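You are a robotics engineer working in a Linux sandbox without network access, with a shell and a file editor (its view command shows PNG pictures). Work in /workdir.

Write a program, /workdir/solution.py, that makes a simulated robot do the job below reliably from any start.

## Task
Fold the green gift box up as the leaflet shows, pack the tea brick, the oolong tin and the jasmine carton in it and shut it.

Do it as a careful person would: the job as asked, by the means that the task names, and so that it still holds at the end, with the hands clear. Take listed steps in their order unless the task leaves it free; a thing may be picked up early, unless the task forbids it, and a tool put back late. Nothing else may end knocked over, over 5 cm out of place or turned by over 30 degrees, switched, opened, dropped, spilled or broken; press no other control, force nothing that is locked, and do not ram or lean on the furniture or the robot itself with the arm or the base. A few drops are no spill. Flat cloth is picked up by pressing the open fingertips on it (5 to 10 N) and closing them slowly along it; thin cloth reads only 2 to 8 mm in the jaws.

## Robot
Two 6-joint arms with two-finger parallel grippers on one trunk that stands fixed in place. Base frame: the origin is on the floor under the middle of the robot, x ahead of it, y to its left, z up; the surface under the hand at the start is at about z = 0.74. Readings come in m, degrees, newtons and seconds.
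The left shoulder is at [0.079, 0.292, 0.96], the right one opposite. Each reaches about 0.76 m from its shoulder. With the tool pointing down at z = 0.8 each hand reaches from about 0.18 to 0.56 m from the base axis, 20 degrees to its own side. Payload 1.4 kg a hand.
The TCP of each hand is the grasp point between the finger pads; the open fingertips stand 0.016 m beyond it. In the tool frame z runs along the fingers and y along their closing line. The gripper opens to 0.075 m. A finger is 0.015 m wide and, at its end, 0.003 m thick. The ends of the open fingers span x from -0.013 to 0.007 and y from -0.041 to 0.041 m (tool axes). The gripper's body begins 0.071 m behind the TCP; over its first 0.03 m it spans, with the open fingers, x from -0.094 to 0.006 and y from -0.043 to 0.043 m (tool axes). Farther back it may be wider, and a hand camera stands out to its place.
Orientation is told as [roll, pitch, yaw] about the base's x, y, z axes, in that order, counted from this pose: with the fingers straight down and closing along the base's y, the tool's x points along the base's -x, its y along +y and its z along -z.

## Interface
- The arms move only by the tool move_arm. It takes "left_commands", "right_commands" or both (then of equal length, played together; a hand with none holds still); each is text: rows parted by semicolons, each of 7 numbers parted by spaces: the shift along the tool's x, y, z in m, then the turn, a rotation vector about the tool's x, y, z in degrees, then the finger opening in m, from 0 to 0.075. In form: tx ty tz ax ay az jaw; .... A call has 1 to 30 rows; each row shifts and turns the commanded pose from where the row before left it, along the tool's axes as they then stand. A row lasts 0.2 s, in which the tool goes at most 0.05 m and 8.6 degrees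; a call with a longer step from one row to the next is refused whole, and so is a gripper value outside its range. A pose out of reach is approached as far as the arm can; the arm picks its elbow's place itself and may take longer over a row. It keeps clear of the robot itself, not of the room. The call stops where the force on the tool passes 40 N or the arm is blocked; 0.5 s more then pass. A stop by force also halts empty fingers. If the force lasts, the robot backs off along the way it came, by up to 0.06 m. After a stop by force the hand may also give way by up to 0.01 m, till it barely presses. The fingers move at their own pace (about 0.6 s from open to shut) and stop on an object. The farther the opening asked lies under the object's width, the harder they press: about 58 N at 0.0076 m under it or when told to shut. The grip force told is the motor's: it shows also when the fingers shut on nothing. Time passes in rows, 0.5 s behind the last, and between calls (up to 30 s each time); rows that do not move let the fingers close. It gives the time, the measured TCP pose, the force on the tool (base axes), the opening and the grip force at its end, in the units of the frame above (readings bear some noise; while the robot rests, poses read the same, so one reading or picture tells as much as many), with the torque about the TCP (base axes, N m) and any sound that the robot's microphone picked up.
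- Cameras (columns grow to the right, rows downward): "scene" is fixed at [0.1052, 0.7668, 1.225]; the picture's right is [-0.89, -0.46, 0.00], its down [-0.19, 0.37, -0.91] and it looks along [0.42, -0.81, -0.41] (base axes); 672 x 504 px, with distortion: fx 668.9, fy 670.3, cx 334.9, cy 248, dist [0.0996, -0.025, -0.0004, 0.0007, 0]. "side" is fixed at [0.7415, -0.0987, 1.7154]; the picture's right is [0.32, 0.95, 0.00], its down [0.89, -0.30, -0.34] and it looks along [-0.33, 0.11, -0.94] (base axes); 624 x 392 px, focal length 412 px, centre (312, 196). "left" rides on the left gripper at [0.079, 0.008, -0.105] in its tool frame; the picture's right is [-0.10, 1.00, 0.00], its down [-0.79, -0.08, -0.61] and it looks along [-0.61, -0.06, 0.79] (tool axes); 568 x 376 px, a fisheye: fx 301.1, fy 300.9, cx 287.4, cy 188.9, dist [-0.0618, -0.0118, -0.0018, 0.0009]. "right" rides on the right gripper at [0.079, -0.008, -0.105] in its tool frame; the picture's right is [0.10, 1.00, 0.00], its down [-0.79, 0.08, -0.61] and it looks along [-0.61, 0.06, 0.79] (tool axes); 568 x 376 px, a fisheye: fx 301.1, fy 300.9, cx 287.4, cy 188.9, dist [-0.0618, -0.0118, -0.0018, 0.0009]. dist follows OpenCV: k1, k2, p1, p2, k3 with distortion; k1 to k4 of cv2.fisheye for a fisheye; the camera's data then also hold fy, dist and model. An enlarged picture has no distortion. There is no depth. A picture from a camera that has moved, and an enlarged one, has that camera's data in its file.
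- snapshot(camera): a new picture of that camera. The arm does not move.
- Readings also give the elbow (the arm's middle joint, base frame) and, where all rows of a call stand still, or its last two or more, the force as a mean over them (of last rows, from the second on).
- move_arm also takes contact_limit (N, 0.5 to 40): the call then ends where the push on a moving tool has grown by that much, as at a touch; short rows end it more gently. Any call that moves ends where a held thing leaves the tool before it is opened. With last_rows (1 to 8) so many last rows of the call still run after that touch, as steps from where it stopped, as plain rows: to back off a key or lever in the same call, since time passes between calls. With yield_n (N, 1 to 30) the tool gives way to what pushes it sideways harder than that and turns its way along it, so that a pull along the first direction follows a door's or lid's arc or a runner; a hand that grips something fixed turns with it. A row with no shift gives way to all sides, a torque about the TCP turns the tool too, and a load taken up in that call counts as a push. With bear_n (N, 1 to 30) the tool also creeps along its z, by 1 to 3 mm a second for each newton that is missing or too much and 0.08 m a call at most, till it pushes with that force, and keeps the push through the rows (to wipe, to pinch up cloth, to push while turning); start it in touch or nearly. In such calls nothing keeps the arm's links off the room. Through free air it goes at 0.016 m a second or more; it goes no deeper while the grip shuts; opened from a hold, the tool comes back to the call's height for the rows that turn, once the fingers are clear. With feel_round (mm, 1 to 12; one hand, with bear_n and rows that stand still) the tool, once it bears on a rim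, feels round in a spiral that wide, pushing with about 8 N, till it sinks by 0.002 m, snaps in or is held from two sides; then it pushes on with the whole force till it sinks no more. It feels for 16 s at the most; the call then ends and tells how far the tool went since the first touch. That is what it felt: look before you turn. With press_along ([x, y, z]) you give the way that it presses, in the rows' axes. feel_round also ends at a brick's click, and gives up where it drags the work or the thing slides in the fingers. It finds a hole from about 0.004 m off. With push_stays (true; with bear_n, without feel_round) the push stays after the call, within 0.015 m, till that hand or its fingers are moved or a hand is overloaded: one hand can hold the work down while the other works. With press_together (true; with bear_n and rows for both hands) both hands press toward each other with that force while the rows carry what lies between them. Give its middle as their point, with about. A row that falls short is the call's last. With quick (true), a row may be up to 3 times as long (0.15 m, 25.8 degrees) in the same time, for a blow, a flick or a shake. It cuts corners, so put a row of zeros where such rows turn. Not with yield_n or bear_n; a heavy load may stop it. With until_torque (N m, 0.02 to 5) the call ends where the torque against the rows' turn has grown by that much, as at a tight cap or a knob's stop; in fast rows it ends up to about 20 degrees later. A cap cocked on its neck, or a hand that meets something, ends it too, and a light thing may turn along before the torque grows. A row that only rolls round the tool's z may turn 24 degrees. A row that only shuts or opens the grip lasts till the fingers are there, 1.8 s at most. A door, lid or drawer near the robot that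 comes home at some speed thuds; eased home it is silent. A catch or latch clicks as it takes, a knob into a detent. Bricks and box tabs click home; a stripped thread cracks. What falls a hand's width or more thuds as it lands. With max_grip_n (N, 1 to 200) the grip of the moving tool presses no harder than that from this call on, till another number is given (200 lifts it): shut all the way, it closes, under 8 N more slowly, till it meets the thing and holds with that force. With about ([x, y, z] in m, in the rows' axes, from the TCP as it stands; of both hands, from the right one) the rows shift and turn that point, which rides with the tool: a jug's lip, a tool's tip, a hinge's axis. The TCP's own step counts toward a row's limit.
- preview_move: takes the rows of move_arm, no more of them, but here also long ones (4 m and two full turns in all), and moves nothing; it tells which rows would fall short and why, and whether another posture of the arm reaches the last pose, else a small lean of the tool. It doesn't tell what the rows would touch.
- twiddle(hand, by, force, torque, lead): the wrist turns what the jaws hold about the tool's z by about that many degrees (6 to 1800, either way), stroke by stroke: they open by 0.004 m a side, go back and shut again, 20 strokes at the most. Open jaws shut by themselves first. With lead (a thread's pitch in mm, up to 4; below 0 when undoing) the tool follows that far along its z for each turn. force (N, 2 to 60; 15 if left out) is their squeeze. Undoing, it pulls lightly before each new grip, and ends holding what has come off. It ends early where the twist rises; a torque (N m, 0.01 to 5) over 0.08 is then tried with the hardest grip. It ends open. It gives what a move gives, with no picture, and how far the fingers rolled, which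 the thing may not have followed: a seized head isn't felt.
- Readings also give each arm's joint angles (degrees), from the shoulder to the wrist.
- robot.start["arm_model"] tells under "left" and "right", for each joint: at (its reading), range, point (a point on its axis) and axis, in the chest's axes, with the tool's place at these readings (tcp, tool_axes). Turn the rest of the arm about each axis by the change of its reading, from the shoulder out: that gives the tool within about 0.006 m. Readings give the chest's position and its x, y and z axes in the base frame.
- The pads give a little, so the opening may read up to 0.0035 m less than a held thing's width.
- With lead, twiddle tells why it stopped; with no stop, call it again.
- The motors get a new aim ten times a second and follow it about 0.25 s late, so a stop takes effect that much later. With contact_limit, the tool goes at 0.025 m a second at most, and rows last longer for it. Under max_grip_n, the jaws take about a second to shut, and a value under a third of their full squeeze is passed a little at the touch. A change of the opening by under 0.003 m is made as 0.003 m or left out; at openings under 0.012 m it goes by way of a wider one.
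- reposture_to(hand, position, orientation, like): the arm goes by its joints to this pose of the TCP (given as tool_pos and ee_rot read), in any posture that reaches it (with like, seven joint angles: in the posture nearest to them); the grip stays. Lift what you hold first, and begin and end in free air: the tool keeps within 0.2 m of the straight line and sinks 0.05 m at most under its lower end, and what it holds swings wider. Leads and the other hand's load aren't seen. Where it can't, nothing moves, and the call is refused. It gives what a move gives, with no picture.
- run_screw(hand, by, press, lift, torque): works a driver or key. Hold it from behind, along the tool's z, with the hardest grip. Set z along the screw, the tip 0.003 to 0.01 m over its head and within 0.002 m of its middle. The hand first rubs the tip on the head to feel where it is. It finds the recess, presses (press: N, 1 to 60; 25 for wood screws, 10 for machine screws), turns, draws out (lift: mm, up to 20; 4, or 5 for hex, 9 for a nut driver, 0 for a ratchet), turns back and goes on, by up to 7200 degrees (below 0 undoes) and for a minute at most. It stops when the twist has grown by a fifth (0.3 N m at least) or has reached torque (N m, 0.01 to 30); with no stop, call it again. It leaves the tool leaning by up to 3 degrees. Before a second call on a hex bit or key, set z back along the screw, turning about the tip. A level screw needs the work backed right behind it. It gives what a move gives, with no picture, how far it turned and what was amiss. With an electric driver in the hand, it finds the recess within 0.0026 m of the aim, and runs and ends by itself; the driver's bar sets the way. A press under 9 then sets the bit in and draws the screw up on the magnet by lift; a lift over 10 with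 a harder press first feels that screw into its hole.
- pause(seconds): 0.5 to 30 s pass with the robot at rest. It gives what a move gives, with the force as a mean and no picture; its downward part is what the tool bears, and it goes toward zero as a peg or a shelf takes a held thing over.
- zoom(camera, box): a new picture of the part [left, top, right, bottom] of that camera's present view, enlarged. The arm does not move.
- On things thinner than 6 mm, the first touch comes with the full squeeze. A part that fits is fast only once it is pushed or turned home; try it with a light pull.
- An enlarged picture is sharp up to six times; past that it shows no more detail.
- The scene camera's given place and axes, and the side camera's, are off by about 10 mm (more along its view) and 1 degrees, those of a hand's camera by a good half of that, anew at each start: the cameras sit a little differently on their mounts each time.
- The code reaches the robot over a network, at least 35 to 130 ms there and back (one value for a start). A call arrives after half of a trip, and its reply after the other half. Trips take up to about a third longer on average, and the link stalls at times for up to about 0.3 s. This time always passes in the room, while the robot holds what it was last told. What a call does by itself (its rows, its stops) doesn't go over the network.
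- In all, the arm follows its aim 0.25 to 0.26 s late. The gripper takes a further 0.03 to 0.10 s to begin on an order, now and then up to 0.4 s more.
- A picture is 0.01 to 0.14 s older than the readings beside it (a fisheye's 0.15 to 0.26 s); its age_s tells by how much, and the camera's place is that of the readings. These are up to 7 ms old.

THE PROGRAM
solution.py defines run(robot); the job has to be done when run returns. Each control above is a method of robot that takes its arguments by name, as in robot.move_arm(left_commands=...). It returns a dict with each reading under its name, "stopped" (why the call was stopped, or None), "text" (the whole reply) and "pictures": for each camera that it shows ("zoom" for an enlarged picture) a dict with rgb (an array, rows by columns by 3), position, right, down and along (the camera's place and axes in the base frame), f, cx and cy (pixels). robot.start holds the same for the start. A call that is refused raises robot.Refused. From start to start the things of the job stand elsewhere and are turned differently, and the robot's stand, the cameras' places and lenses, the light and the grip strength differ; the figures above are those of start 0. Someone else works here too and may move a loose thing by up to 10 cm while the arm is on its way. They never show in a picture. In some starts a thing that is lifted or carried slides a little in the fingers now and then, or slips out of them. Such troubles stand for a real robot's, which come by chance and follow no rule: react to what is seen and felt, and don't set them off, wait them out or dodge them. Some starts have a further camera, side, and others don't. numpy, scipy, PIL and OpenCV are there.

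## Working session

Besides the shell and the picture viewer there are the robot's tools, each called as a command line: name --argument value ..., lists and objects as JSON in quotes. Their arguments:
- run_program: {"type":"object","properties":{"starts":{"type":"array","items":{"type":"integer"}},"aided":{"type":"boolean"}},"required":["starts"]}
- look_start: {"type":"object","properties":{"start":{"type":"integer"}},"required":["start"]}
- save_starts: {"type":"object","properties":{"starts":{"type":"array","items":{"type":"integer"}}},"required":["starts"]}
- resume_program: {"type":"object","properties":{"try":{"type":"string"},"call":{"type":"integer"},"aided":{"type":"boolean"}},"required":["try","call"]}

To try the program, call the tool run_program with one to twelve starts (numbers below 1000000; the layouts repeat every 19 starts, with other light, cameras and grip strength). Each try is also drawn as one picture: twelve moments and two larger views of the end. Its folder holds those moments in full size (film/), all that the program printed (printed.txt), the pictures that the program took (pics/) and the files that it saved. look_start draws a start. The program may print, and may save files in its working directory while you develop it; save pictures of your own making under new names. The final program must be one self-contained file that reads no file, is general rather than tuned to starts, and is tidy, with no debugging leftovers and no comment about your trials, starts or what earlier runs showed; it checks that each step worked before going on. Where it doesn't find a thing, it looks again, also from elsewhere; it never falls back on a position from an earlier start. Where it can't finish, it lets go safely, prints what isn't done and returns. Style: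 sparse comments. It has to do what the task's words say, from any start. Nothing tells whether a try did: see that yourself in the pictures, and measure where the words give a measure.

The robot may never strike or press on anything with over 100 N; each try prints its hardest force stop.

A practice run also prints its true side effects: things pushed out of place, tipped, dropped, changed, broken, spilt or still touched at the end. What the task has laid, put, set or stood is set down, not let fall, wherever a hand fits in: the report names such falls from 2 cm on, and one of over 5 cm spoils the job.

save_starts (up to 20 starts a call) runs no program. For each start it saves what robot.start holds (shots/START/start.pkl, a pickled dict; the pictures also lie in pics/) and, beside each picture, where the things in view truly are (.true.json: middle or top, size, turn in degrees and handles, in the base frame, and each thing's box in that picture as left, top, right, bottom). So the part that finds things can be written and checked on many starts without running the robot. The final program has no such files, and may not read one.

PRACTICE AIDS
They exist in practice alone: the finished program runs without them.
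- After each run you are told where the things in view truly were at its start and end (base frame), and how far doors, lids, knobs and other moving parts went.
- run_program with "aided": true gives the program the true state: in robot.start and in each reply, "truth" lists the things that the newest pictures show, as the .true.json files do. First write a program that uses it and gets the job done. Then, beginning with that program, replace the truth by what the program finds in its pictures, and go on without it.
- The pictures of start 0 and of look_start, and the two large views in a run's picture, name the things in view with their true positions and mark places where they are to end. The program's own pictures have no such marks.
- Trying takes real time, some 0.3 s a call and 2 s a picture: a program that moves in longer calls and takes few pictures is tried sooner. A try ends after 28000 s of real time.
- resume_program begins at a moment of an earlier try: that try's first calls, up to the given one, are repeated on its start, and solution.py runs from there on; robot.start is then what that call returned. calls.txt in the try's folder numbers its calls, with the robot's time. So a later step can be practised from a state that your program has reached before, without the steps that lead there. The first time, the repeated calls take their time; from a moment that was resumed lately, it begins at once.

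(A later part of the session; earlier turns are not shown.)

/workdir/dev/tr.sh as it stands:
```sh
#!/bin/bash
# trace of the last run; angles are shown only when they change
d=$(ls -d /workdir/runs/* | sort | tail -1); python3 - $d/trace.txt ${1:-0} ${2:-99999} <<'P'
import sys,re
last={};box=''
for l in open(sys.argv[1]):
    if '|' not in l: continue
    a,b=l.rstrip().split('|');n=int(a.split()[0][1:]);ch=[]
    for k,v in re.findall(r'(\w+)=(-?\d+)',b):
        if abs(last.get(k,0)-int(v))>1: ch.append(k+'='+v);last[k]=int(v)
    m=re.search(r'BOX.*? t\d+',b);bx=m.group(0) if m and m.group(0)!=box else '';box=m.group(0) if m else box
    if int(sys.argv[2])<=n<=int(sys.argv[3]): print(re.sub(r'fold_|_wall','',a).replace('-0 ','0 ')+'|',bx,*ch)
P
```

```bash
cd /workdir/dev; ./tr.sh 333 375
```

```text
#333 roll:881 l -79 -21 81 f 3 0 -2 g0 |  Lbe=90 Linn=11 Lout=90 Ltop=20
#334 roll:883 l -93 -19 76 f 2 0 -2 g52 | BOX 3 1 -0 y0 t0 Ltop=30
#335 roll:884 l -84 -19 62 f 0 0 -2 g52 |  Ltop=56
#336 roll:888 l -80 -19 51 f 0 -1 -2 g36 | BOX 3 1 1 y0 t0 Lout=88 Ltop=88
#337 roll:888 l -81 -20 44 f 0 0 -3 g40 |  Linn=13 Lout=90 Ltop=98
#338 roll:888 l -81 -20 38 f 0 0 -4 g43 |  Linn=23
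#339 roll:888 l -81 -21 29 f -1 0 -3 g43 |  Linn=38
#340 roll:888 l -83 -21 24 f -1 0 -3 g40 |  Linn=49
#341 roll:888 l -86 -20 21 f -1 0 -2 g32 |  Linn=60
#342 roll:888 l -85 -20 22 f -2 0 -2 g25 |  Linn=64
#343 roll:888 l -85 -19 21 f -3 0 -1 g20 | BOX 2 1 1 y0 t0 Ltop=96
#344 roll:888 l -86 -20 21 f -4 0 0 g19 |  Linn=69 Ltop=93
#345 roll:890 l -82 -20 22 f -2 0 1 g19 |  Linn=71
#346 roll:890 l -82 -20 22 f -2 0 1 g19 |  Linn=73 Ltop=90
#347 roll:890 l -82 -20 22 f -2 0 1 g18 |  Linn=76
#348 roll:890 l -83 -20 22 f -2 0 1 g18 | BOX 3 1 1 y0 t0 Linn=79 Ltop=86
#349 roll:890 l -83 -20 22 f -1 0 1 g17 |  Linn=82 Ltop=83
#350 roll:890 l -83 -20 22 f -1 0 1 g16 | BOX 3 1 -0 y0 t0 Linn=86 Ltop=81
#351 roll:890 l -87 -20 22 f 0 0 0 g9 | BOX 3 1 1 y0 t0 Linn=111 Ltop=69
#352 roll:895 l -87 -20 22 f 1 3 -10 g9 | 
#353 roll:896 l -87 -20 22 f 1 3 -10 g11 |  Linn=108
#354 roll:895 l -88 -20 22 f 1 2 -9 g9 | BOX 2 1 -0 y0 t0 Linn=102 Ltop=78
#355 roll:896 l -87 -20 22 f 1 2 -9 g10 | 
#356 roll:895 l -88 -20 22 f 1 2 -9 g9 | 
#357 roll:896 l -88 -20 22 f 1 2 -9 g9 |  Linn=100 Ltop=80
#358 roll:899 l -98 -20 12 f 0 0 -1 g30 |  Linn=98
#359 roll:900 l -101 -23 76 f 0 0 2 g30 r 48 -54 31 f -1 0 0 g2 |  Ltop=82
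#360 roll:901 r 49 -55 107 f 0 0 2 g35 | 
#361 park:606 r 399 -108 242 f 0 0 -1 g35 | 
#362 park:606 l -401 -97 243 f 1 0 -2 g30 | 
```

```bash
cd /workdir/dev; ls -la; wc -l s*.py dbg.py; cat mk.sh
```

```text
total 752
drwxr-xr-x 3 agent agent   4096 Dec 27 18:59 .
drwxr-xr-x 9 agent agent   4096 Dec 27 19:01 ..
-rw-r--r-- 1 agent agent   2682 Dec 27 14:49 box.py
-rw-r--r-- 1 agent agent   1045 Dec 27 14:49 cal1.py
-rw-r--r-- 1 agent agent   2679 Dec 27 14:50 cal2.py
-rw-r--r-- 1 agent agent   1062 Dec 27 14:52 cal3.py
-rw-r--r-- 1 agent agent 286148 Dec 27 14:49 cal_6.pkl
-rw-r--r-- 1 agent agent 144041 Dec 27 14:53 cal_7.pkl
-rw-r--r-- 1 agent agent    767 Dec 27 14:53 cals.py
-rw-r--r-- 1 agent agent   1529 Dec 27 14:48 cam.py
-rw-r--r-- 1 agent agent   5598 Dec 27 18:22 dbg.py
-rw-r--r-- 1 agent agent   2366 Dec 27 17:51 dry.py
-rw-r--r-- 1 agent agent   1525 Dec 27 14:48 dv.py
-rw-r--r-- 1 agent agent   1266 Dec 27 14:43 e1.py
-rw-r--r-- 1 agent agent   1759 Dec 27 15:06 e10.py
-rw-r--r-- 1 agent agent   2253 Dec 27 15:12 e11.py
-rw-r--r-- 1 agent agent    416 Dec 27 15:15 e12.py
-rw-r--r-- 1 agent agent   1075 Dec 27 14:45 e2.py
-rw-r--r-- 1 agent agent   1401 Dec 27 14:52 e3.py
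-rw-r--r-- 1 agent agent   1128 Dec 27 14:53 e4.py
-rw-r--r-- 1 agent agent   1131 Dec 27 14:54 e5.py
-rw-r--r-- 1 agent agent   1374 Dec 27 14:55 e6.py
-rw-r--r-- 1 agent agent   1039 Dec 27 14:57 e7.py
-rw-r--r-- 1 agent agent   1356 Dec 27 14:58 e8.py
-rw-r--r-- 1 agent agent   1189 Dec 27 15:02 e9.py
-rw-r--r-- 1 agent agent   1759 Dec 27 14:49 flat.py
-rw-r--r-- 1 agent agent   1047 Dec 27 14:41 geo.py
-rw-r--r-- 1 agent agent   1868 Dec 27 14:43 kin.py
-rw-r--r-- 1 agent agent   5190 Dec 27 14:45 lib0.py
-rw-r--r-- 1 agent agent   5879 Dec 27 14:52 lib1.py
-rwxr-xr-x 1 agent agent    781 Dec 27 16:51 mk.sh
-rw-r--r-- 1 agent agent    708 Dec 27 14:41 mont.py
-rw-r--r-- 1 agent agent   5997 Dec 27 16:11 off.py
drwxr-xr-x 2 agent agent   4096 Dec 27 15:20 old
-rw-r--r-- 1 agent agent    665 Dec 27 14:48 rect.py
-rw-r--r-- 1 agent agent   5373 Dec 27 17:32 s1_math.py
-rw-r--r-- 1 agent agent   5572 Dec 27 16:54 s2_box.py
-rw-r--r-- 1 agent agent   3247 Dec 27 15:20 s3_flat.py
-rw-r--r-- 1 agent agent   7185 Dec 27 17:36 s4_rig.py
-rw-r--r-- 1 agent agent   2408 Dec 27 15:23 s5_cal.py
-rw-r--r-- 1 agent agent   7765 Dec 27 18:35 s6_job.py
-rw-r--r-- 1 agent agent  13500 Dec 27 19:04 s7_fold.py
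-rw-r--r-- 1 agent agent   2912 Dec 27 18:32 s8_pack.py
-rw-r--r-- 1 agent agent   5748 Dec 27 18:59 s9_lid.py
-rw-r--r-- 1 agent agent   1201 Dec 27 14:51 stiff.py
-rw-r--r-- 1 agent agent    569 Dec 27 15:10 t1.py
-rw-r--r-- 1 agent agent    158 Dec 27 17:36 t10.py
-rw-r--r-- 1 agent agent   1323 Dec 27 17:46 t11.py
-rw-r--r-- 1 agent agent   1725 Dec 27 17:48 t12.py
-rw-r--r-- 1 agent agent   1002 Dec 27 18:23 t13.py
-rw-r--r-- 1 agent agent    534 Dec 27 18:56 t14.py
-rw-r--r-- 1 agent agent    425 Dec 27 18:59 t15.py
-rw-r--r-- 1 agent agent    697 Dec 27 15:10 t2.py
-rw-r--r-- 1 agent agent    870 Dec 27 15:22 t3.py
-rw-r--r-- 1 agent agent    186 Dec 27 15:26 t4.py
-rw-r--r-- 1 agent agent    821 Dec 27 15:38 t5.py
-rw-r--r-- 1 agent agent   1041 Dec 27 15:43 t6.py
-rw-r--r-- 1 agent agent    518 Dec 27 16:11 t7.py
-rw-r--r-- 1 agent agent   1726 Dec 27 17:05 t8.py
-rw-r--r-- 1 agent agent    546 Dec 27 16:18 t9.py
-rwxr-xr-x 1 agent agent    662 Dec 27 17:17 tr.sh
-rw-r--r-- 1 agent agent    739 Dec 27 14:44 v.py
-rw-r--r-- 1 agent agent    455 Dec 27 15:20 x1.py
-rw-r--r-- 1 agent agent    719 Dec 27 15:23 x2.py
-rw-r--r-- 1 agent agent   1479 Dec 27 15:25 x3.py
-rw-r--r-- 1 agent agent   1350 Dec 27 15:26 x4.py
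-rw-r--r-- 1 agent agent   1528 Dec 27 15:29 x5.py
-rw-r--r-- 1 agent agent   1694 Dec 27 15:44 x6.py
-rw-r--r-- 1 agent agent   1158 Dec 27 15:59 x7.py
-rw-r--r-- 1 agent agent    106 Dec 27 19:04 x8.py
-rw-r--r-- 1 agent agent    784 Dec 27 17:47 x9.py
-rw-r--r-- 1 agent agent      0 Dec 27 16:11 xlib.py
-rw-r--r-- 1 agent agent    607 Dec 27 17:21 z.py
  166 s1_math.py
  116 s2_box.py
   59 s3_flat.py
  145 s4_rig.py
   48 s5_cal.py
  144 s6_job.py
  243 s7_fold.py
   54 s8_pack.py
   98 s9_lid.py
   21 stiff.py
   71 dbg.py
 1165 total
#!/bin/bash
# mk.sh FILE [RUN CALL]
cd /workdir/dev; cat s[0-9]*_*.py dbg.py xlib.py $1 > ../solution.py
if [ -n "$2" ]; then python3 - $2 $3 >> ../solution.py <<'P'
import sys,glob,pickle,base64,zlib
L=pickle.load(open(glob.glob('/workdir/runs/%03d_*'%int(sys.argv[1]))[0]+'/log.pkl','rb'));n=int(sys.argv[2])
e=[x for x in L['log'] if x['n']==n][0];r={}
for x in L['log']:
    if x['n']<=n: r.update(x['reply'])
r['truth']=list({t['name']:t for x in L['log'] if x['n']<=n for t in x['reply'].get('truth') or []}.values())
print('RESUME=pickle.loads(__import__("zlib").decompress(__import__("base64").b64decode(%r)))'%base64.b64encode(zlib.compress(pickle.dumps(dict(e=e,reply=r,model=L['model'])))).decode())
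P
fi
python3 -c "import ast;ast.parse(open('../solution.py').read())"
```

```bash
cd /workdir/dev; cat s1_math.py s2_box.py s3_flat.py
```

```text
"""Folds the green gift box from its flat blank, packs the three teas and shuts the lid."""
import re

import cv2
import numpy as np
from scipy.optimize import least_squares
from scipy.spatial import cKDTree
from scipy.spatial.transform import Rotation

X, Y, Z = np.eye(3)
LEFT, RIGHT = 'left', 'right'
DOWN = np.diag([-1., 1., -1.])
TABLE = 0.74


class GiveUp(Exception):
    pass


def unit(v):
    v = np.asarray(v, float)
    return v / np.linalg.norm(v, axis=-1, keepdims=True)


def spin(axis, rad):
    k = np.array([[0, -axis[2], axis[1]], [axis[2], 0, -axis[0]], [-axis[1], axis[0], 0]])
    return np.eye(3) + np.sin(rad) * k + (1 - np.cos(rad)) * k @ k


def rot(axis, deg):
    return spin(unit(axis), np.radians(deg))


def rotvec(R):
    return Rotation.from_matrix(R).as_rotvec()


def pose(R=np.eye(3), p=(0, 0, 0)):
    M = np.eye(4)
    M[:3, :3], M[:3, 3] = R, p
    return M


def inv(M):
    return pose(M[:3, :3].T, -M[:3, :3].T @ M[:3, 3])


def twist(v):
    angle = np.linalg.norm(v[3:])
    return pose(spin(v[3:] / angle, angle) if angle > 0 else np.eye(3), v[:3])


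def untwist(M):
    return np.r_[M[:3, 3], rotvec(M[:3, :3])]


def apply(M, p):
    return np.asarray(p, float) @ M[:3, :3].T + M[:3, 3]


def flat_pose(x, y, yaw, z=TABLE):
    return pose(rot(Z, yaw), (x, y, z))


def yaw_of(M):
    return np.degrees(np.arctan2(M[1, 0], M[0, 0]))


def wrap(deg):
    return (deg + 180) % 360 - 180


def attitude(along, stalk):
    """Tool axes with the fingers pointing `along` and the camera stalk toward `stalk`."""
    z = unit(along)
    x = unit(np.asarray(stalk, float) - z * (z @ stalk))
    return np.c_[x, np.cross(z, x), z]


class Chain:
    """Kinematics of one arm, as its joints read."""
    MOVING = [0, 1, 3, 4, 5, 6]

    def __init__(self, model, chest):
        k = self.MOVING
        self.rest = np.radians(np.array(model['at'])[k])
        self.limits = np.radians(np.array(model['range'])[k])
        self.points = np.array(model['point'])[k] + chest
        self.axes = unit(np.array(model['axis'])[k])
        self.tool = pose(Rotation.from_matrix(np.array(model['tool_axes']).T).as_matrix(), model['tcp'] + chest)

    def full(self, q):
        R, p, points, axes = np.eye(3), np.zeros(3), [], []
        for point, axis, angle in zip(self.points, self.axes, q - self.rest):
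            points.append(R @ point + p)
            axes.append(R @ axis)
            turn = spin(axis, angle)
            p, R = p + R @ (point - turn @ point), R @ turn
        M, points, axes = pose(R, p) @ self.tool, np.array(points), np.array(axes)
        return M, np.r_[np.cross(axes, M[:3, 3] - points).T, axes.T], points

    def fk(self, q):
        return self.full(q)[0]

    def ik(self, M, q):
        for _ in range(60):
            F, J, _ = self.full(q)
            err = np.r_[M[:3, 3] - F[:3, 3], 0.2 * rotvec(M[:3, :3] @ F[:3, :3].T)]
            if np.linalg.norm(err) < 1e-5:
                break
            J[3:] *= 0.2
            step = np.linalg.solve(J.T @ J + 1e-5 * np.eye(6), J.T @ err)
            q = np.clip(q + step * min(1, 0.4 / np.abs(step).max()), *self.limits.T)
        return q, np.linalg.norm(err)


class Picture:
    """An image with its lens model and the camera's pose in the base frame."""

    def __init__(self, data):
        self.rgb = data['rgb']
        self.h, self.w = self.rgb.shape[:2]
        axes = np.c_[data['right'], data['down'], data['along']]
        self.pose = pose(Rotation.from_matrix(axes).as_matrix(), data['position'])
        self.f = np.array([data['f'], data.get('fy', data['f'])])
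        self.c = np.array([data['cx'], data['cy']], float)
        self.k = np.array(data.get('dist', [0] * 5), float)
        self.fisheye = data.get('model') == 'fisheye'

    def pixels(self, P):
        k = self.k
        if self.fisheye:
            r = np.hypot(P[..., 0], P[..., 1]) + 1e-12
            t = np.minimum(np.arctan2(r, P[..., 2]), 1.5)
            xy = P[..., :2] * (t * np.polyval([*k[3::-1], 1], t * t) / r)[..., None]
        else:
            xy = P[..., :2] / np.maximum(P[..., 2:], 1e-3)
            x, y = xy[..., 0], xy[..., 1]
            r2 = np.minimum(x * x + y * y, 1.)
            skew = np.stack([2 * k[2] * x * y + k[3] * (r2 + 2 * x * x), k[2] * (r2 + 2 * y * y) + 2 * k[3] * x * y], -1)
            xy = xy * np.polyval([k[4], k[1], k[0], 1], r2)[..., None] + skew
        return xy * self.f + self.c

    def project(self, P, camera=None):
        camera = self.pose if camera is None else camera
        return self.pixels((np.asarray(P, float) - camera[:3, 3]) @ camera[:3, :3])

    def rays(self, uv):
        d = (np.asarray(uv, float) - self.c) / self.f
        if self.fisheye:
            r = np.linalg.norm(d, axis=-1) + 1e-12
            t = r
            for _ in range(12):
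                t = r / np.polyval([*self.k[3::-1], 1], np.minimum(t, 1.4) ** 2)
            return np.concatenate([d * (np.sin(t) / r)[..., None], np.cos(t)[..., None]], -1)
        v = np.concatenate([d, np.ones_like(d[..., :1])], -1)
        for _ in range(6):
            v[..., :2] += d - (self.pixels(v) - self.c) / self.f
        return unit(v)


def sample(image, uv, outside=np.nan):
    uv = np.clip(uv, -1e4, 1e4).astype(np.float32) - 0.5
    return cv2.remap(image, uv[..., 0], uv[..., 1], cv2.INTER_LINEAR, borderValue=(outside,) * 4)


# Box frame: origin on the table under the middle of the base, x to the right, y toward the lid.
HALF = 0.0015


def card_panels():
    """name: (parent, point on the crease, crease axis, outline on the flat blank)."""
    def across_x(half):
        return half + [(-x, y) for x, y in half[::-1]]

    def across_y(half):
        return half + [(x, -y) for x, y in half[::-1]]

    front = [(90, -54), (90, -111.5), (10.7, -111.5), (9.3, -106.2), (5.3, -102.2), (0.1, -100.8)]
    tuck = [(77, 216.2), (77, 247), (75.5, 254.7), (71.1, 261.1), (64.7, 265.5), (57, 267)]
    ear = [(90, 57.3), (135.5, 57.3), (139.2, 61), (139.2, 93.5), (114.2, 107.8), (90, 109.3)]
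    wing = [(82, 113.9), (90.4, 115.3), (97.8, 118.8), (105.5, 124.5), (114, 133.7), (122.2, 144.6),
            (130.3, 158.4), (130.3, 192), (82, 208.5)]
    cut = {'base': (None, (0, 0), X, across_x([(93, -54), (93, 54)])),
           'front': ('base', (0, -54), -X, across_x(front)),
           'back': ('base', (0, 54), X, across_x([(90, 54), (90, 112)])),
           'lid': ('back', (0, 112), X, across_x([(82, 112), (82, 216.2)])),
           'tuck': ('lid', (0, 216.2), X, across_x(tuck))}
    sides = {'front ear': ('front', 90, [(x, -y) for x, y in ear]),
             'back ear': ('back', 90, ear),
             'outer': ('base', 93, across_y([(93, 54), (98, 55), (151.3, 55)])),
             'top': ('outer', 151.3, across_y([(151.3, 51.2), (158, 50.9)])),
             'inner': ('top', 158, across_y([(158, 50.9), (213, 48.2)])),
             'wing': ('lid', 82, wing)}
    for name, (parent, crease, outline) in sides.items():
        for side in (-1, 1):
            middle = side * crease, (outline[0][1] + outline[-1][1]) / 2
            cut[name, side] = (parent if parent in cut else (parent, side), middle, -side * Y,
                               [(side * x, y) for x, y in outline])
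    panels = {}
    for name, (parent, crease, axis, outline) in cut.items():
        outline = np.array(outline, np.float32) / 1000
        if cv2.contourArea(outline, True) < 0:
            outline = outline[::-1].copy()
        panels[name] = (parent, np.r_[np.array(crease) / 1000, HALF], axis, outline)
    return panels


PANELS = card_panels()
NAMES = list(PANELS)
SLOTS = [np.array([(84, 16.7), (84, 39.5), (88.7, 39.5), (88.7, 16.7)])[::sx * sy] * (sx, sy) / 1000
         for sx in (1, -1) for sy in (1, -1)]
CENTROID = np.array([0, 0.055, 0])


def panel_frames(angles):
    """For each panel, what takes its points from the flat blank to the box frame."""
    frames = {'base': np.eye(4)}
    for name, (parent, crease, axis, _) in PANELS.items():
        if parent:
            R = rot(axis, angles.get(name, 0.))
            frames[name] = frames[parent] @ pose(R, crease - R @ crease)
    return frames


def edge_samples(step=0.003):
    """Points along all outlines: their panel, the panel across the edge (-1 if cut), place, direction."""
    rows = []
    for i, name in enumerate(NAMES):
        for loop in [PANELS[name][3]] + (SLOTS if name == 'base' else []):
            for a, b in zip(loop, np.roll(loop, -1, 0)):
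                count, d = int(round(np.linalg.norm(b - a) / step)), unit(b - a)
                for p in a + np.outer(np.arange(count) + 0.5, b - a) / max(count, 1):
                    beyond = float(p[0] + d[1] * 5e-4), float(p[1] - d[0] * 5e-4)
                    across = [j for j, other in enumerate(NAMES)
                              if j != i and cv2.pointPolygonTest(PANELS[other][3], beyond, False) > 0]
                    rows.append((i, (across + [-1])[0], *p, HALF, *d, 0))
    rows = np.array(rows)
    return rows[:, 0].astype(int), rows[:, 1].astype(int), rows[:, 2:5], rows[:, 5:8]


EDGE_PANEL, EDGE_ACROSS, EDGE_POINT, EDGE_DIR = edge_samples()


def box_points(angles, step=0.008):
    """Points all over the panels, in the box frame."""
    frames, points = panel_frames(angles), []
    for name, (*_, outline) in PANELS.items():
        low, high = outline.min(0), outline.max(0)
        grid = np.stack(np.meshgrid(*[np.linspace(a, b, int((b - a) / step) + 2) for a, b in zip(low, high)]), -1).reshape(-1, 2)
        grid = grid[[cv2.pointPolygonTest(outline, (float(x), float(y)), True) > -0.003 for x, y in grid]]
        points.append(apply(frames[name], np.c_[grid, np.full(len(grid), HALF)]))
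    return np.concatenate(points)


class Crease:
    """A crease in the base frame. Angles count from the unfolded panel, x along the crease."""

    def __init__(self, box, name, angles):
        parent, point, axis, _ = PANELS[name]
        frame = box @ panel_frames(angles)[parent]
        self.origin, self.up = apply(frame, point), frame[:3, 2]
        axis = frame[:3, :3] @ axis
        self.out, self.ahead = np.cross(self.up, axis), axis * np.sign(axis @ (1, 0, 1))

    def ray(self, angle):
        return np.cos(np.radians(angle)) * self.out + np.sin(np.radians(angle)) * self.up

    def point(self, angle, radius, x=0., outside=0.):
        return self.origin + radius * self.ray(angle) - outside * self.ray(angle + 90) + x * self.ahead

    def angle(self, p):
        return (np.degrees(np.arctan2((p - self.origin) @ self.up, (p - self.origin) @ self.out)) + 90) % 360 - 90

    def radius(self, p):
        return np.linalg.norm(np.cross(p - self.origin, self.ahead))

    def astride(self, angle, pitch=0.):
        """Tool axes with a finger on either face of the panel, the wrist drawn toward the robot by pitch."""
        return attitude(self.ahead * np.tan(np.radians(pitch)) - self.ray(angle), -self.ahead)


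def greenness(rgb):
    a = rgb.astype(np.float32)
    return (a[..., 1] - a[..., 0]) / (a[..., 1] + a[..., 0] + 12)


def find_blank(views):
    """Rough pose of the flat blank from (picture, camera pose) pairs, and how well it matches."""
    cell = 0.005
    xs, ys = np.arange(-0.1, 0.95, cell), np.arange(-0.65, 0.65, cell)
    grid = np.stack([*np.meshgrid(xs, ys, indexing='ij'), np.full((len(xs), len(ys)), TABLE)], -1)
    vote = np.zeros(grid.shape[:2], np.float32)
    for picture, camera in views:
        seen = np.nan_to_num(sample(greenness(picture.rgb), picture.project(grid, camera)))
        vote += np.clip(seen / 0.1, -1, 1)
    vote, best = np.clip(vote, -1, 1), (-1, None)
    for yaw in range(0, 360, 3):
        shape = np.zeros((117, 117), np.uint8)
        for *_, outline in PANELS.values():
            corners = outline @ rot(Z, yaw)[:2, :2].T / cell + 58
            cv2.fillPoly(shape, [np.round(corners[:, ::-1]).astype(np.int32)], 1)
        rim = cv2.dilate(shape, np.ones((11, 11), np.uint8)) - shape
        template = (shape / shape.sum() - rim / rim.sum()).astype(np.float32) / 2
        _, score, _, (j, i) = cv2.minMaxLoc(cv2.matchTemplate(vote, template, cv2.TM_CCORR))
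        if score > best[0]:
            best = score, flat_pose(xs[i + 58], ys[j + 58], yaw)
    return best[::-1]


def fit_flat(picture, camera, widths=(25, 16, 10, 6, 4, 3, 3)):
    """Refines the camera's pose in the box frame on the flat blank's outline: pose, information, inliers."""
    cut = EDGE_ACROSS < 0
    P, D = EDGE_POINT[cut] + HALF * Z, EDGE_DIR[cut]
    smooth = cv2.GaussianBlur(picture.rgb.astype(np.float32), (0, 0), 0.6)
    contrast, green, rows = smooth[..., 1] - smooth[..., 0], greenness(smooth), np.arange(len(P))
    for width in widths:
        uv = picture.project(P, camera)
        normal = unit(picture.project(P + D * 1e-3, camera) - uv + 1e-9) @ [[0, 1], [-1, 0]]
        normal *= np.sign(((picture.project(P + np.cross(D, Z) * 1e-3, camera) - uv) * normal).sum(1))[:, None]
        steps = np.arange(-width - 2, width + 2.1, 0.5)
        line = uv[:, None] + normal[:, None] * steps[:, None]
        profile, hue, steps = np.nan_to_num(sample(contrast, line)), sample(green, line), steps[4:-4]
        drop = profile[:, 3:-5] - profile[:, 5:-3]
        score = np.where((hue[:, :-8] > 0.10) & (hue[:, 8:] < 0.06), drop, 0) * np.exp(-0.5 * (steps / width) ** 2)
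        j = np.clip(score.argmax(1), 1, len(steps) - 2)
        a, b, c = drop[rows, j - 1], drop[rows, j], drop[rows, j + 1]
        found = score[rows, j] > 2
        if found.sum() < 20:
            return camera, None, 0
        err = (steps[j] + 0.5 * np.clip(0.5 * (a - c) / np.minimum(a - 2 * b + c, -1e-6), -1, 1))[found]
        J = np.array([((picture.project(P, camera @ twist(v)) - uv) * normal).sum(1) for v in np.eye(6) * 1e-5])
        J, x = J.T[found] / 1e-5, np.zeros(6)
        for _ in range(6):
            weight = 1 / (1 + ((err - J @ x) / (width / 5)) ** 2) ** 2
            info = J.T @ (J * weight[:, None])
            x = np.linalg.solve(info + np.diag([1e4] * 3 + [4e2] * 3) * width, J.T @ (weight * err))
        camera = camera @ twist(x)
    return camera, info, int((np.abs(err - J @ x) < 1.2).sum())
```

```bash
cd /workdir/dev; cat s4_rig.py s5_cal.py
```

```text
STIFFNESS = np.array([80., 80., 80., 10., 10., 10.])
TIP = np.array([0, 0, 0.016])
OPEN = 0.075
FINGER_BALLS = np.array([(0, 2, 10, 8), (-8, 3, -4, 16), (-28, 5, -14, 16), (-50, 8, -28, 18), (-10, 8, -32, 20), (-78, 10, -42, 20)]) / 1000
HAND_BALLS = np.array([(x, y, -68, 26) for x in (-14, -44, -76) for y in (-22, 22)]
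                      + [(-44, 0, -110, 36), (-44, 0, -165, 60), (30, 0, -118, 12), (55, 0, -118, 12), (87, 0, -116, 21)]) / 1000


class Way:
    """A waypoint: the tool's point `at` is at p with the attitude R and pushes with `force`."""

    def __init__(self, R, p, force=(0, 0, 0), jaw=None, at=TIP):
        self.at, self.force, self.jaw = np.asarray(at, float), np.asarray(force, float), jaw
        self.pose = pose(R, p - R @ self.at)


class Arm:
    def __init__(self, name, start):
        self.name, self.side = name, 1 if name == LEFT else -1
        self.chain = Chain(start['arm_model'][name], np.array(start['chest position']))
        self.offset, self.mount = np.zeros(6), np.zeros(6)
        self.read(start)
        self.goal, self.target, self.jaw, self.lost = self.q, self.q, self.width, False

    def read(self, reply):
        get = lambda key: np.array(reply[f'{self.name}_{key}'])
        R = Rotation.from_euler('xyz', get('ee_rot'), degrees=True).as_matrix() @ DOWN
        self.q = self.chain.ik(pose(R, get('tool_pos')), np.radians(get('joint angles')[Chain.MOVING]))[0]
        self.width = float(get('grip_width'))

    @property
    def pose(self):
        return self.chain.fk(self.q + self.offset)

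    def place(self, at=TIP):
        return apply(self.pose, at)

    def solve(self, M, seed=None):
        """Joint readings for the true tool pose M, or None if it is out of reach."""
        q, miss = self.chain.ik(M, (self.target if seed is None else seed) + self.offset)
        return q - self.offset if miss < 1e-3 else None

    def lead(self, q, force, at):
        """How far the soft joints must be told beyond q to push with this force."""
        M, J, _ = self.chain.full(q)
        return J.T @ np.r_[force, np.cross(M[:3, :3] @ at, force)] / STIFFNESS

    def spheres(self, q):
        """Middles and radii of balls that enclose the hand and the forearm."""
        M, _, joints = self.chain.full(q + self.offset)
        balls = np.r_[HAND_BALLS, FINGER_BALLS + (0, self.jaw / 2, 0, 0), FINGER_BALLS * (1, -1, 1, 1) - (0, self.jaw / 2, 0, 0)]
        forearm = np.linspace(joints[3], joints[2], 6)
        return np.r_[apply(M, balls[:, :3]), forearm], np.r_[balls[:, 3], np.full(6, 0.045)]

    def levers(self, at):
        M, J, _ = self.chain.full(self.q)
        return J[:3].T + np.cross(J[3:].T, M[:3, :3] @ at)

    def give(self, direction, at):
        """How far the point `at` gives way for each newton along this direction."""
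        return ((self.levers(at) @ direction) ** 2 / STIFFNESS).sum()

    def push(self, at=TIP):
        """The force with which the point `at` pushes, from how far the joints trail their command."""
        weight = 1 / np.array([.5, .5, .5, .08, .08, .08])
        return np.linalg.lstsq(self.levers(at) * weight[:, None], STIFFNESS * (self.goal - self.q) * weight, rcond=None)[0]


class Rig:
    """Moves both soft arms by their joints."""

    def __init__(self, robot):
        self.robot = robot
        self.arms = {name: Arm(name, robot.start) for name in (LEFT, RIGHT)}
        self.heard, self.carrying = '', False

    def call(self, control, **args):
        reply = getattr(self.robot, control)(**args)
        if 'left_tool_pos' in reply:
            for arm in self.arms.values():
                arm.read(reply)
        self.heard += reply['text']
        return reply

    def go(self, ways, **options):
        """ways: for each hand a Way or a list of them; the lists are played side by side."""
        paths = {}
        for hand, way in ways.items():
            arm, paths[hand] = self.arms[hand], []
            q, jaw = arm.target, arm.jaw
            for w in way if isinstance(way, list) else [way]:
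                q, jaw = arm.solve(w.pose, q), jaw if w.jaw is None else w.jaw
                if q is None:
                    raise GiveUp(f'the {hand} hand cannot reach a pose that it needs')
                paths[hand].append((q + arm.lead(q, w.force, w.at), jaw))
            arm.target = q
        return self.play(paths, **options)

    def play(self, paths, step=0.03, turn=7., hold=0, **options):
        """Plays lists of (joints, jaw); tells whether the arms were told all of it."""
        rows = {hand: [(self.arms[hand].goal, self.arms[hand].jaw)] for hand in paths}
        for i in range(max(map(len, paths.values()))):
            ends, count = {hand: path[min(i, len(path) - 1)] for hand, path in paths.items()}, 1
            for hand, (q, _) in ends.items():
                along = [self.arms[hand].chain.fk(x) for x in np.linspace(rows[hand][-1][0], q, 7)]
                for a, b in zip(along, along[1:]):
                    d = untwist(inv(a) @ b) * 6
                    count = max(count, np.linalg.norm(d[:3]) / step, np.degrees(np.linalg.norm(d[3:])) / turn)
            for hand, (q, jaw) in ends.items():
                rows[hand] += [(x, jaw) for x in np.linspace(rows[hand][-1][0], q, int(np.ceil(count)) + 1)[1:]]
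        for hand in rows:
            rows[hand] += rows[hand][-1:] * hold
        for first in range(0, len(rows[hand]) - 1, 30):
            texts = {}
            for hand in rows:
                arm, part = self.arms[hand], rows[hand][first:first + 31]
                poses = [arm.chain.fk(q) for q, _ in part]
                steps = [untwist(inv(a) @ b) for a, b in zip(poses, poses[1:])]
                texts[hand + '_commands'] = ';'.join(' '.join(f'{v:.6f}' for v in (*d[:3], *np.degrees(d[3:]), jaw))
                                                     for d, (_, jaw) in zip(steps, part[1:]))
                arm.goal, arm.jaw = part[-1]
            reply = self.call('move_arm', **texts, **options)
            if 'left the tool' in (reply['stopped'] or '') and not self.carrying:
                row = first + int(re.search(r'row (\d+)', reply['stopped'])[1])
                rest = {hand: rows[hand][row:] if hand in rows else [(arm.goal, arm.jaw)] for hand, arm in self.arms.items()}
                for arm in self.arms.values():
                    arm.goal = arm.q
                return self.play(rest, step=step, turn=turn, **options)
            short = [hand for hand in self.arms if reply['stopped'] or f'{hand} hand out of reach' in reply['text']]
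            for hand in short:
                arm = self.arms[hand]
                arm.goal, arm.target, arm.lost = arm.q, arm.q, True
            if short:
                return False
        return True

    def jaws(self, hand, opening, **options):
        return self.play({hand: [(self.arms[hand].goal, opening)]}, **options)

    def settle(self, *hands):
        """Takes up what friction has left between free hands and their targets."""
        arms = [self.arms[hand] for hand in hands]
        return self.play({a.name: [(a.goal + np.clip(a.target - a.q, -0.015, 0.015), a.jaw)] for a in arms})


class Calibration:
    """Joint offsets, camera mounts and the blank's poses, from the hand cameras' views of the flat blank."""
    SPREAD = np.r_[[0.05] * 6, 0.004, 0.004, 0.012, [0.008] * 3]

    def __init__(self, rig):
        self.rig, self.views, self.places, self.guesses = rig, [], [], []

    def moved(self, guess):
        self.places.append(np.r_[guess[:2, 3], np.radians(yaw_of(guess))])
        self.guesses.append(self.places[-1])
        self.rig.box = guess

    def add(self, hand, picture, camera, info):
        arm = self.rig.arms[hand]
        spread = np.linalg.inv(info + np.eye(6)) * 4 + np.diag([0.0006] * 3 + [0.002] * 3) ** 2
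        whiten = np.linalg.cholesky(np.linalg.inv(spread)).T
        self.views.append((arm, arm.q, inv(arm.chain.fk(arm.q)) @ picture.pose, camera, whiten, len(self.places) - 1))
        self.solve()

    def solve(self):
        left, right = self.rig.arms[LEFT], self.rig.arms[RIGHT]

        def residuals(x):
            out = []
            for arm, q, mount, camera, whiten, place in self.views:
                own, (bx, by, yaw) = x[:12] if arm is left else x[12:24], x[25 + 3 * place:28 + 3 * place]
                seen = flat_pose(bx, by, np.degrees(yaw), x[24]) @ camera
                out.append(whiten @ untwist(inv(seen) @ arm.chain.fk(q + own[:6]) @ mount @ twist(own[6:])))
            return np.concatenate(out)

        x = np.r_[left.offset, left.mount, right.offset, right.mount, self.rig.box[2, 3], np.ravel(self.places)]
        prior = np.r_[np.zeros(24), TABLE, np.ravel(self.guesses)]
        firm = np.r_[self.SPREAD, self.SPREAD, 0.0005, [0.05, 0.05, 0.1] * len(self.places)] ** -2
        for _ in range(2):
            r = residuals(x)
            J = np.array([residuals(x + d) - r for d in np.eye(len(x)) * 1e-6]).T / 1e-6
            weight = np.ones(len(r))
            for _ in range(8):
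                step = -np.linalg.solve(J.T @ (J * weight[:, None]) + np.diag(firm), J.T @ (weight * r) + firm * (x - prior))
                self.misfit = ((r + J @ step).reshape(-1, 6) ** 2).mean(1)
                weight = np.repeat(1 / (1 + self.misfit / 4), 6)
            x = x + step
        left.offset, left.mount, right.offset, right.mount = x[:24].reshape(4, 6)
        self.places = list(x[25:].reshape(-1, 3))
        bx, by, yaw = self.places[-1]
        self.rig.box = flat_pose(bx, by, np.degrees(yaw), x[24])
```

```bash
cd /workdir/dev; cat s6_job.py
```

```text
class Job(Rig):
    def __init__(self, robot):
        super().__init__(robot)
        self.box, self.angles = np.eye(4), dict.fromkeys(NAMES, 0.)
        self.calibration = Calibration(self)

    def shoot(self, camera):
        """A picture and the camera's best known pose in the base frame."""
        picture = Picture(self.call('snapshot', camera=camera)['pictures'][camera])
        if camera not in self.arms:
            return picture, picture.pose
        arm = self.arms[camera]
        return picture, arm.pose @ inv(arm.chain.fk(arm.q)) @ picture.pose @ twist(arm.mount)

    def obstacles(self, hand):
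        """Points on the box, the table, the robot's trunk and the other arm."""
        other = self.arms[LEFT if hand == RIGHT else RIGHT]
        middles, radii = other.spheres(other.q)
        shell = middles[:, None] + radii[:, None, None] * np.r_[np.eye(3), -np.eye(3)]
        return cKDTree(np.r_[apply(self.box, box_points(self.angles)), shell.reshape(-1, 3), FURNITURE])

    def clearance(self, hand, q, obstacles):
        middles, radii = self.arms[hand].spheres(q)
        return (np.minimum(obstacles.query(middles)[0], middles[:, 2] - TABLE - 0.02) - radii).min()

    def route(self, hand, way):
        """Joint poses that lead to the waypoint, over the box if the straight way is not clear."""
        arm, obstacles, best = self.arms[hand], self.obstacles(hand), (-1, None)

        def detours(M):
            x, y, z = apply(M, TIP)
            lifted, high = pose(p=(0, 0, 0.07)) @ M, Way(rot(Y, -35) @ DOWN, (np.clip(x, 0.34, 0.45), y, TABLE + 0.27)).pose
            return [], [lifted], [high], [lifted, high]

        for rise in detours(arm.pose):
            for fall in detours(way.pose):
                stops = [arm.q]
                for M in rise + fall[::-1] + [way.pose]:
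                    stops.append(arm.solve(M, stops[-1]))
                    if stops[-1] is None:
                        break
                else:
                    gaps = [self.clearance(hand, q, obstacles) for a, b in zip(stops, stops[1:]) for q in np.linspace(a, b, 9)]
                    gap = min(min(gaps) - min(gaps[0], gaps[-1], 0.02), 0) - 0.0005 * len(stops)
                    best = max(best, (gap, stops[1:]), key=lambda option: option[0])
                    if gap > -0.0025:
                        return best[1]
        return best[1]

    def travel(self, ways):
        """Moves free hands to their waypoints, one after the other."""
        for hand, way in ways.items():
            arm = self.arms[hand]
            for _ in range(3):
                stops, lost = self.route(hand, way), arm.lost
                if stops is None:
                    raise GiveUp(f'the {hand} hand cannot reach a pose that it needs')
                if lost:
                    arm.goal = arm.q
                arm.target, arm.lost = stops[-1], False
                path = [(q, arm.jaw) for q in stops[:-1]] + [(stops[-1], arm.jaw if way.jaw is None else way.jaw)]
                if self.play({hand: path}, step=0.04, turn=8):
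                    if lost:
                        arm.goal = arm.q
                        self.play({hand: path[-1:]})
                    break
            else:
                raise GiveUp(f'the way of the {hand} hand is blocked')

    def park(self, *hands):
        hands = sorted(hands, key=lambda hand: -self.arms[hand].place()[2])
        self.travel({hand: Way(DOWN, (0.27, 0.40 * self.arms[hand].side, 0.98)) for hand in hands})

    def view_flat(self, hand):
        picture, camera = self.shoot(hand)
        camera = inv(self.box) @ camera
        best = (None, None, 0)
        for nudge in ((0, 0), (.08, 0), (-.08, 0), (0, .08), (0, -.08)):
            fit = fit_flat(picture, fit_flat(picture, camera @ twist(np.r_[0, 0, 0, nudge, 0]))[0], (8, 5, 3, 3))
            best = max(best, fit, key=lambda f: f[2])
            if best[2] > 350:
                break
        if best[2] > 200:
            self.calibration.add(hand, picture, *best[:2])
        return best[2]

    def viewpoint(self, hand, target, yaw, lean, pitch, distance):
        """The tool pose from which the hand's camera looks at the target."""
        side = self.arms[hand].side
        R = rot(X, -lean * side) @ rot(Y, pitch) @ rot(Z, -yaw * side) @ DOWN
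        return Way(R, target - R @ (-0.61, 0, 0.79) * distance, at=(0.079, 0, -0.105))

    def calibrate(self, count):
        for hand, arm in self.arms.items():
            done = 0
            for view in VIEWPOINTS:
                for pull in (0, 0.06, 0.12):
                    way = self.viewpoint(hand, apply(self.box, CENTROID) + pull * arm.side * Y, *view)
                    if arm.solve(way.pose) is not None and way.pose[0, 3] > 0.2:
                        done += self.go({hand: way}, step=0.04, turn=8, hold=1) and self.view_flat(hand) > 200
                        break
                if done == count:
                    break
            self.park(hand)

    def finger(self, hand, p, force=(0, 0, 0), lean=25):
        """Shut fingers that point down at p (base frame), leaning to their own side."""
        return Way(attitude((0.15, -self.arms[hand].side * np.tan(np.radians(lean)), -1), -X), p, force, jaw=0)

    def slide_blank(self, goal):
        """One stroke of two fingertips that takes the flat blank toward the goal."""
        start, turn = self.box, wrap(yaw_of(goal) - yaw_of(self.box))
        share = 1 / np.ceil(abs(turn) / 46 + 1e-6)
        first, last = apply(start, CENTROID), apply(goal, CENTROID)
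        track = [pose(rot(Z, yaw_of(start) + turn * u), first + (last - first) * u) @ pose(p=-CENTROID)
                 for u in np.linspace(0, share, 6)]
        spots = np.array([apply(M, SPOTS) for M in track])
        off = np.abs(spots[..., 0] - 0.39).max(0)
        apart = (spots[:, :, None, 1] - spots[:, None, :, 1]).min(0)
        pair = np.unravel_index(np.argmax(np.minimum(apart, 0.24) - 0.2 * apart - 1.2 * np.maximum(off[:, None], off)), apart.shape)
        down, drag = {}, {}
        for hand, k in zip((LEFT, RIGHT), pair):
            line = spots[:, k]
            down[hand] = [self.finger(hand, line[0] + 0.06 * Z), self.finger(hand, line[0] + 0.012 * Z)]
            drag[hand] = [self.finger(hand, line[0], -5 * Z)]
            drag[hand] += [self.finger(hand, b, unit(b - a) * 2.5 - 5 * Z) for a, b in zip(line, line[1:])]
        self.go(down)
        self.go({hand: ways[0] for hand, ways in drag.items()}, step=0.01)
        before = np.array([arm.place() for arm in self.arms.values()])
        self.go(drag, step=0.012)
        after = np.array([arm.place() for arm in self.arms.values()])
        self.go({hand: [self.finger(hand, p + 0.002 * Z), self.finger(hand, p + 0.06 * Z)]
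                 for hand, p in zip(self.arms, after)}, step=0.015)
        a, b = before[1] - before[0], after[1] - after[0]
        R = rot(Z, np.degrees(np.arctan2(b[1], b[0]) - np.arctan2(a[1], a[0])))
        self.calibration.moved(pose(R, (after.mean(0) - R @ before.mean(0)) * (1, 1, 0)) @ start)


FURNITURE = np.array([(x, y, z) for y in np.arange(-0.37, 0.38, 0.02) for x, z in ((0.15, 0.85), (0.15, 0.875), (0.15, 0.9), (0.12, 0.9))])
SPOTS = np.array([(x, y, 0.003) for x, y in [(0, -.08), (0, 0), (0, .08), (0, .16), (0, .2), (0, .24)]]
                 + [(s * x, y, 0.003) for s in (-1, 1) for x, y in
                    [(.06, -.08), (.06, 0), (.06, .08), (.06, .14), (.06, .19), (.05, .24), (.12, -.025), (.12, .025), (.18, -.02), (.18, .02)]])
VIEWPOINTS = [(20, 35, -5, .27), (60, 15, 0, .24), (125, 0, -15, .27), (80, -15, 0, .25), (40, -10, 20, .26),
              (-25, 0, 15, .28), (0, 10, 15, .24), (110, 15, -30, .33), (60, 30, -20, .3), (45, 25, -20, .35)]
```

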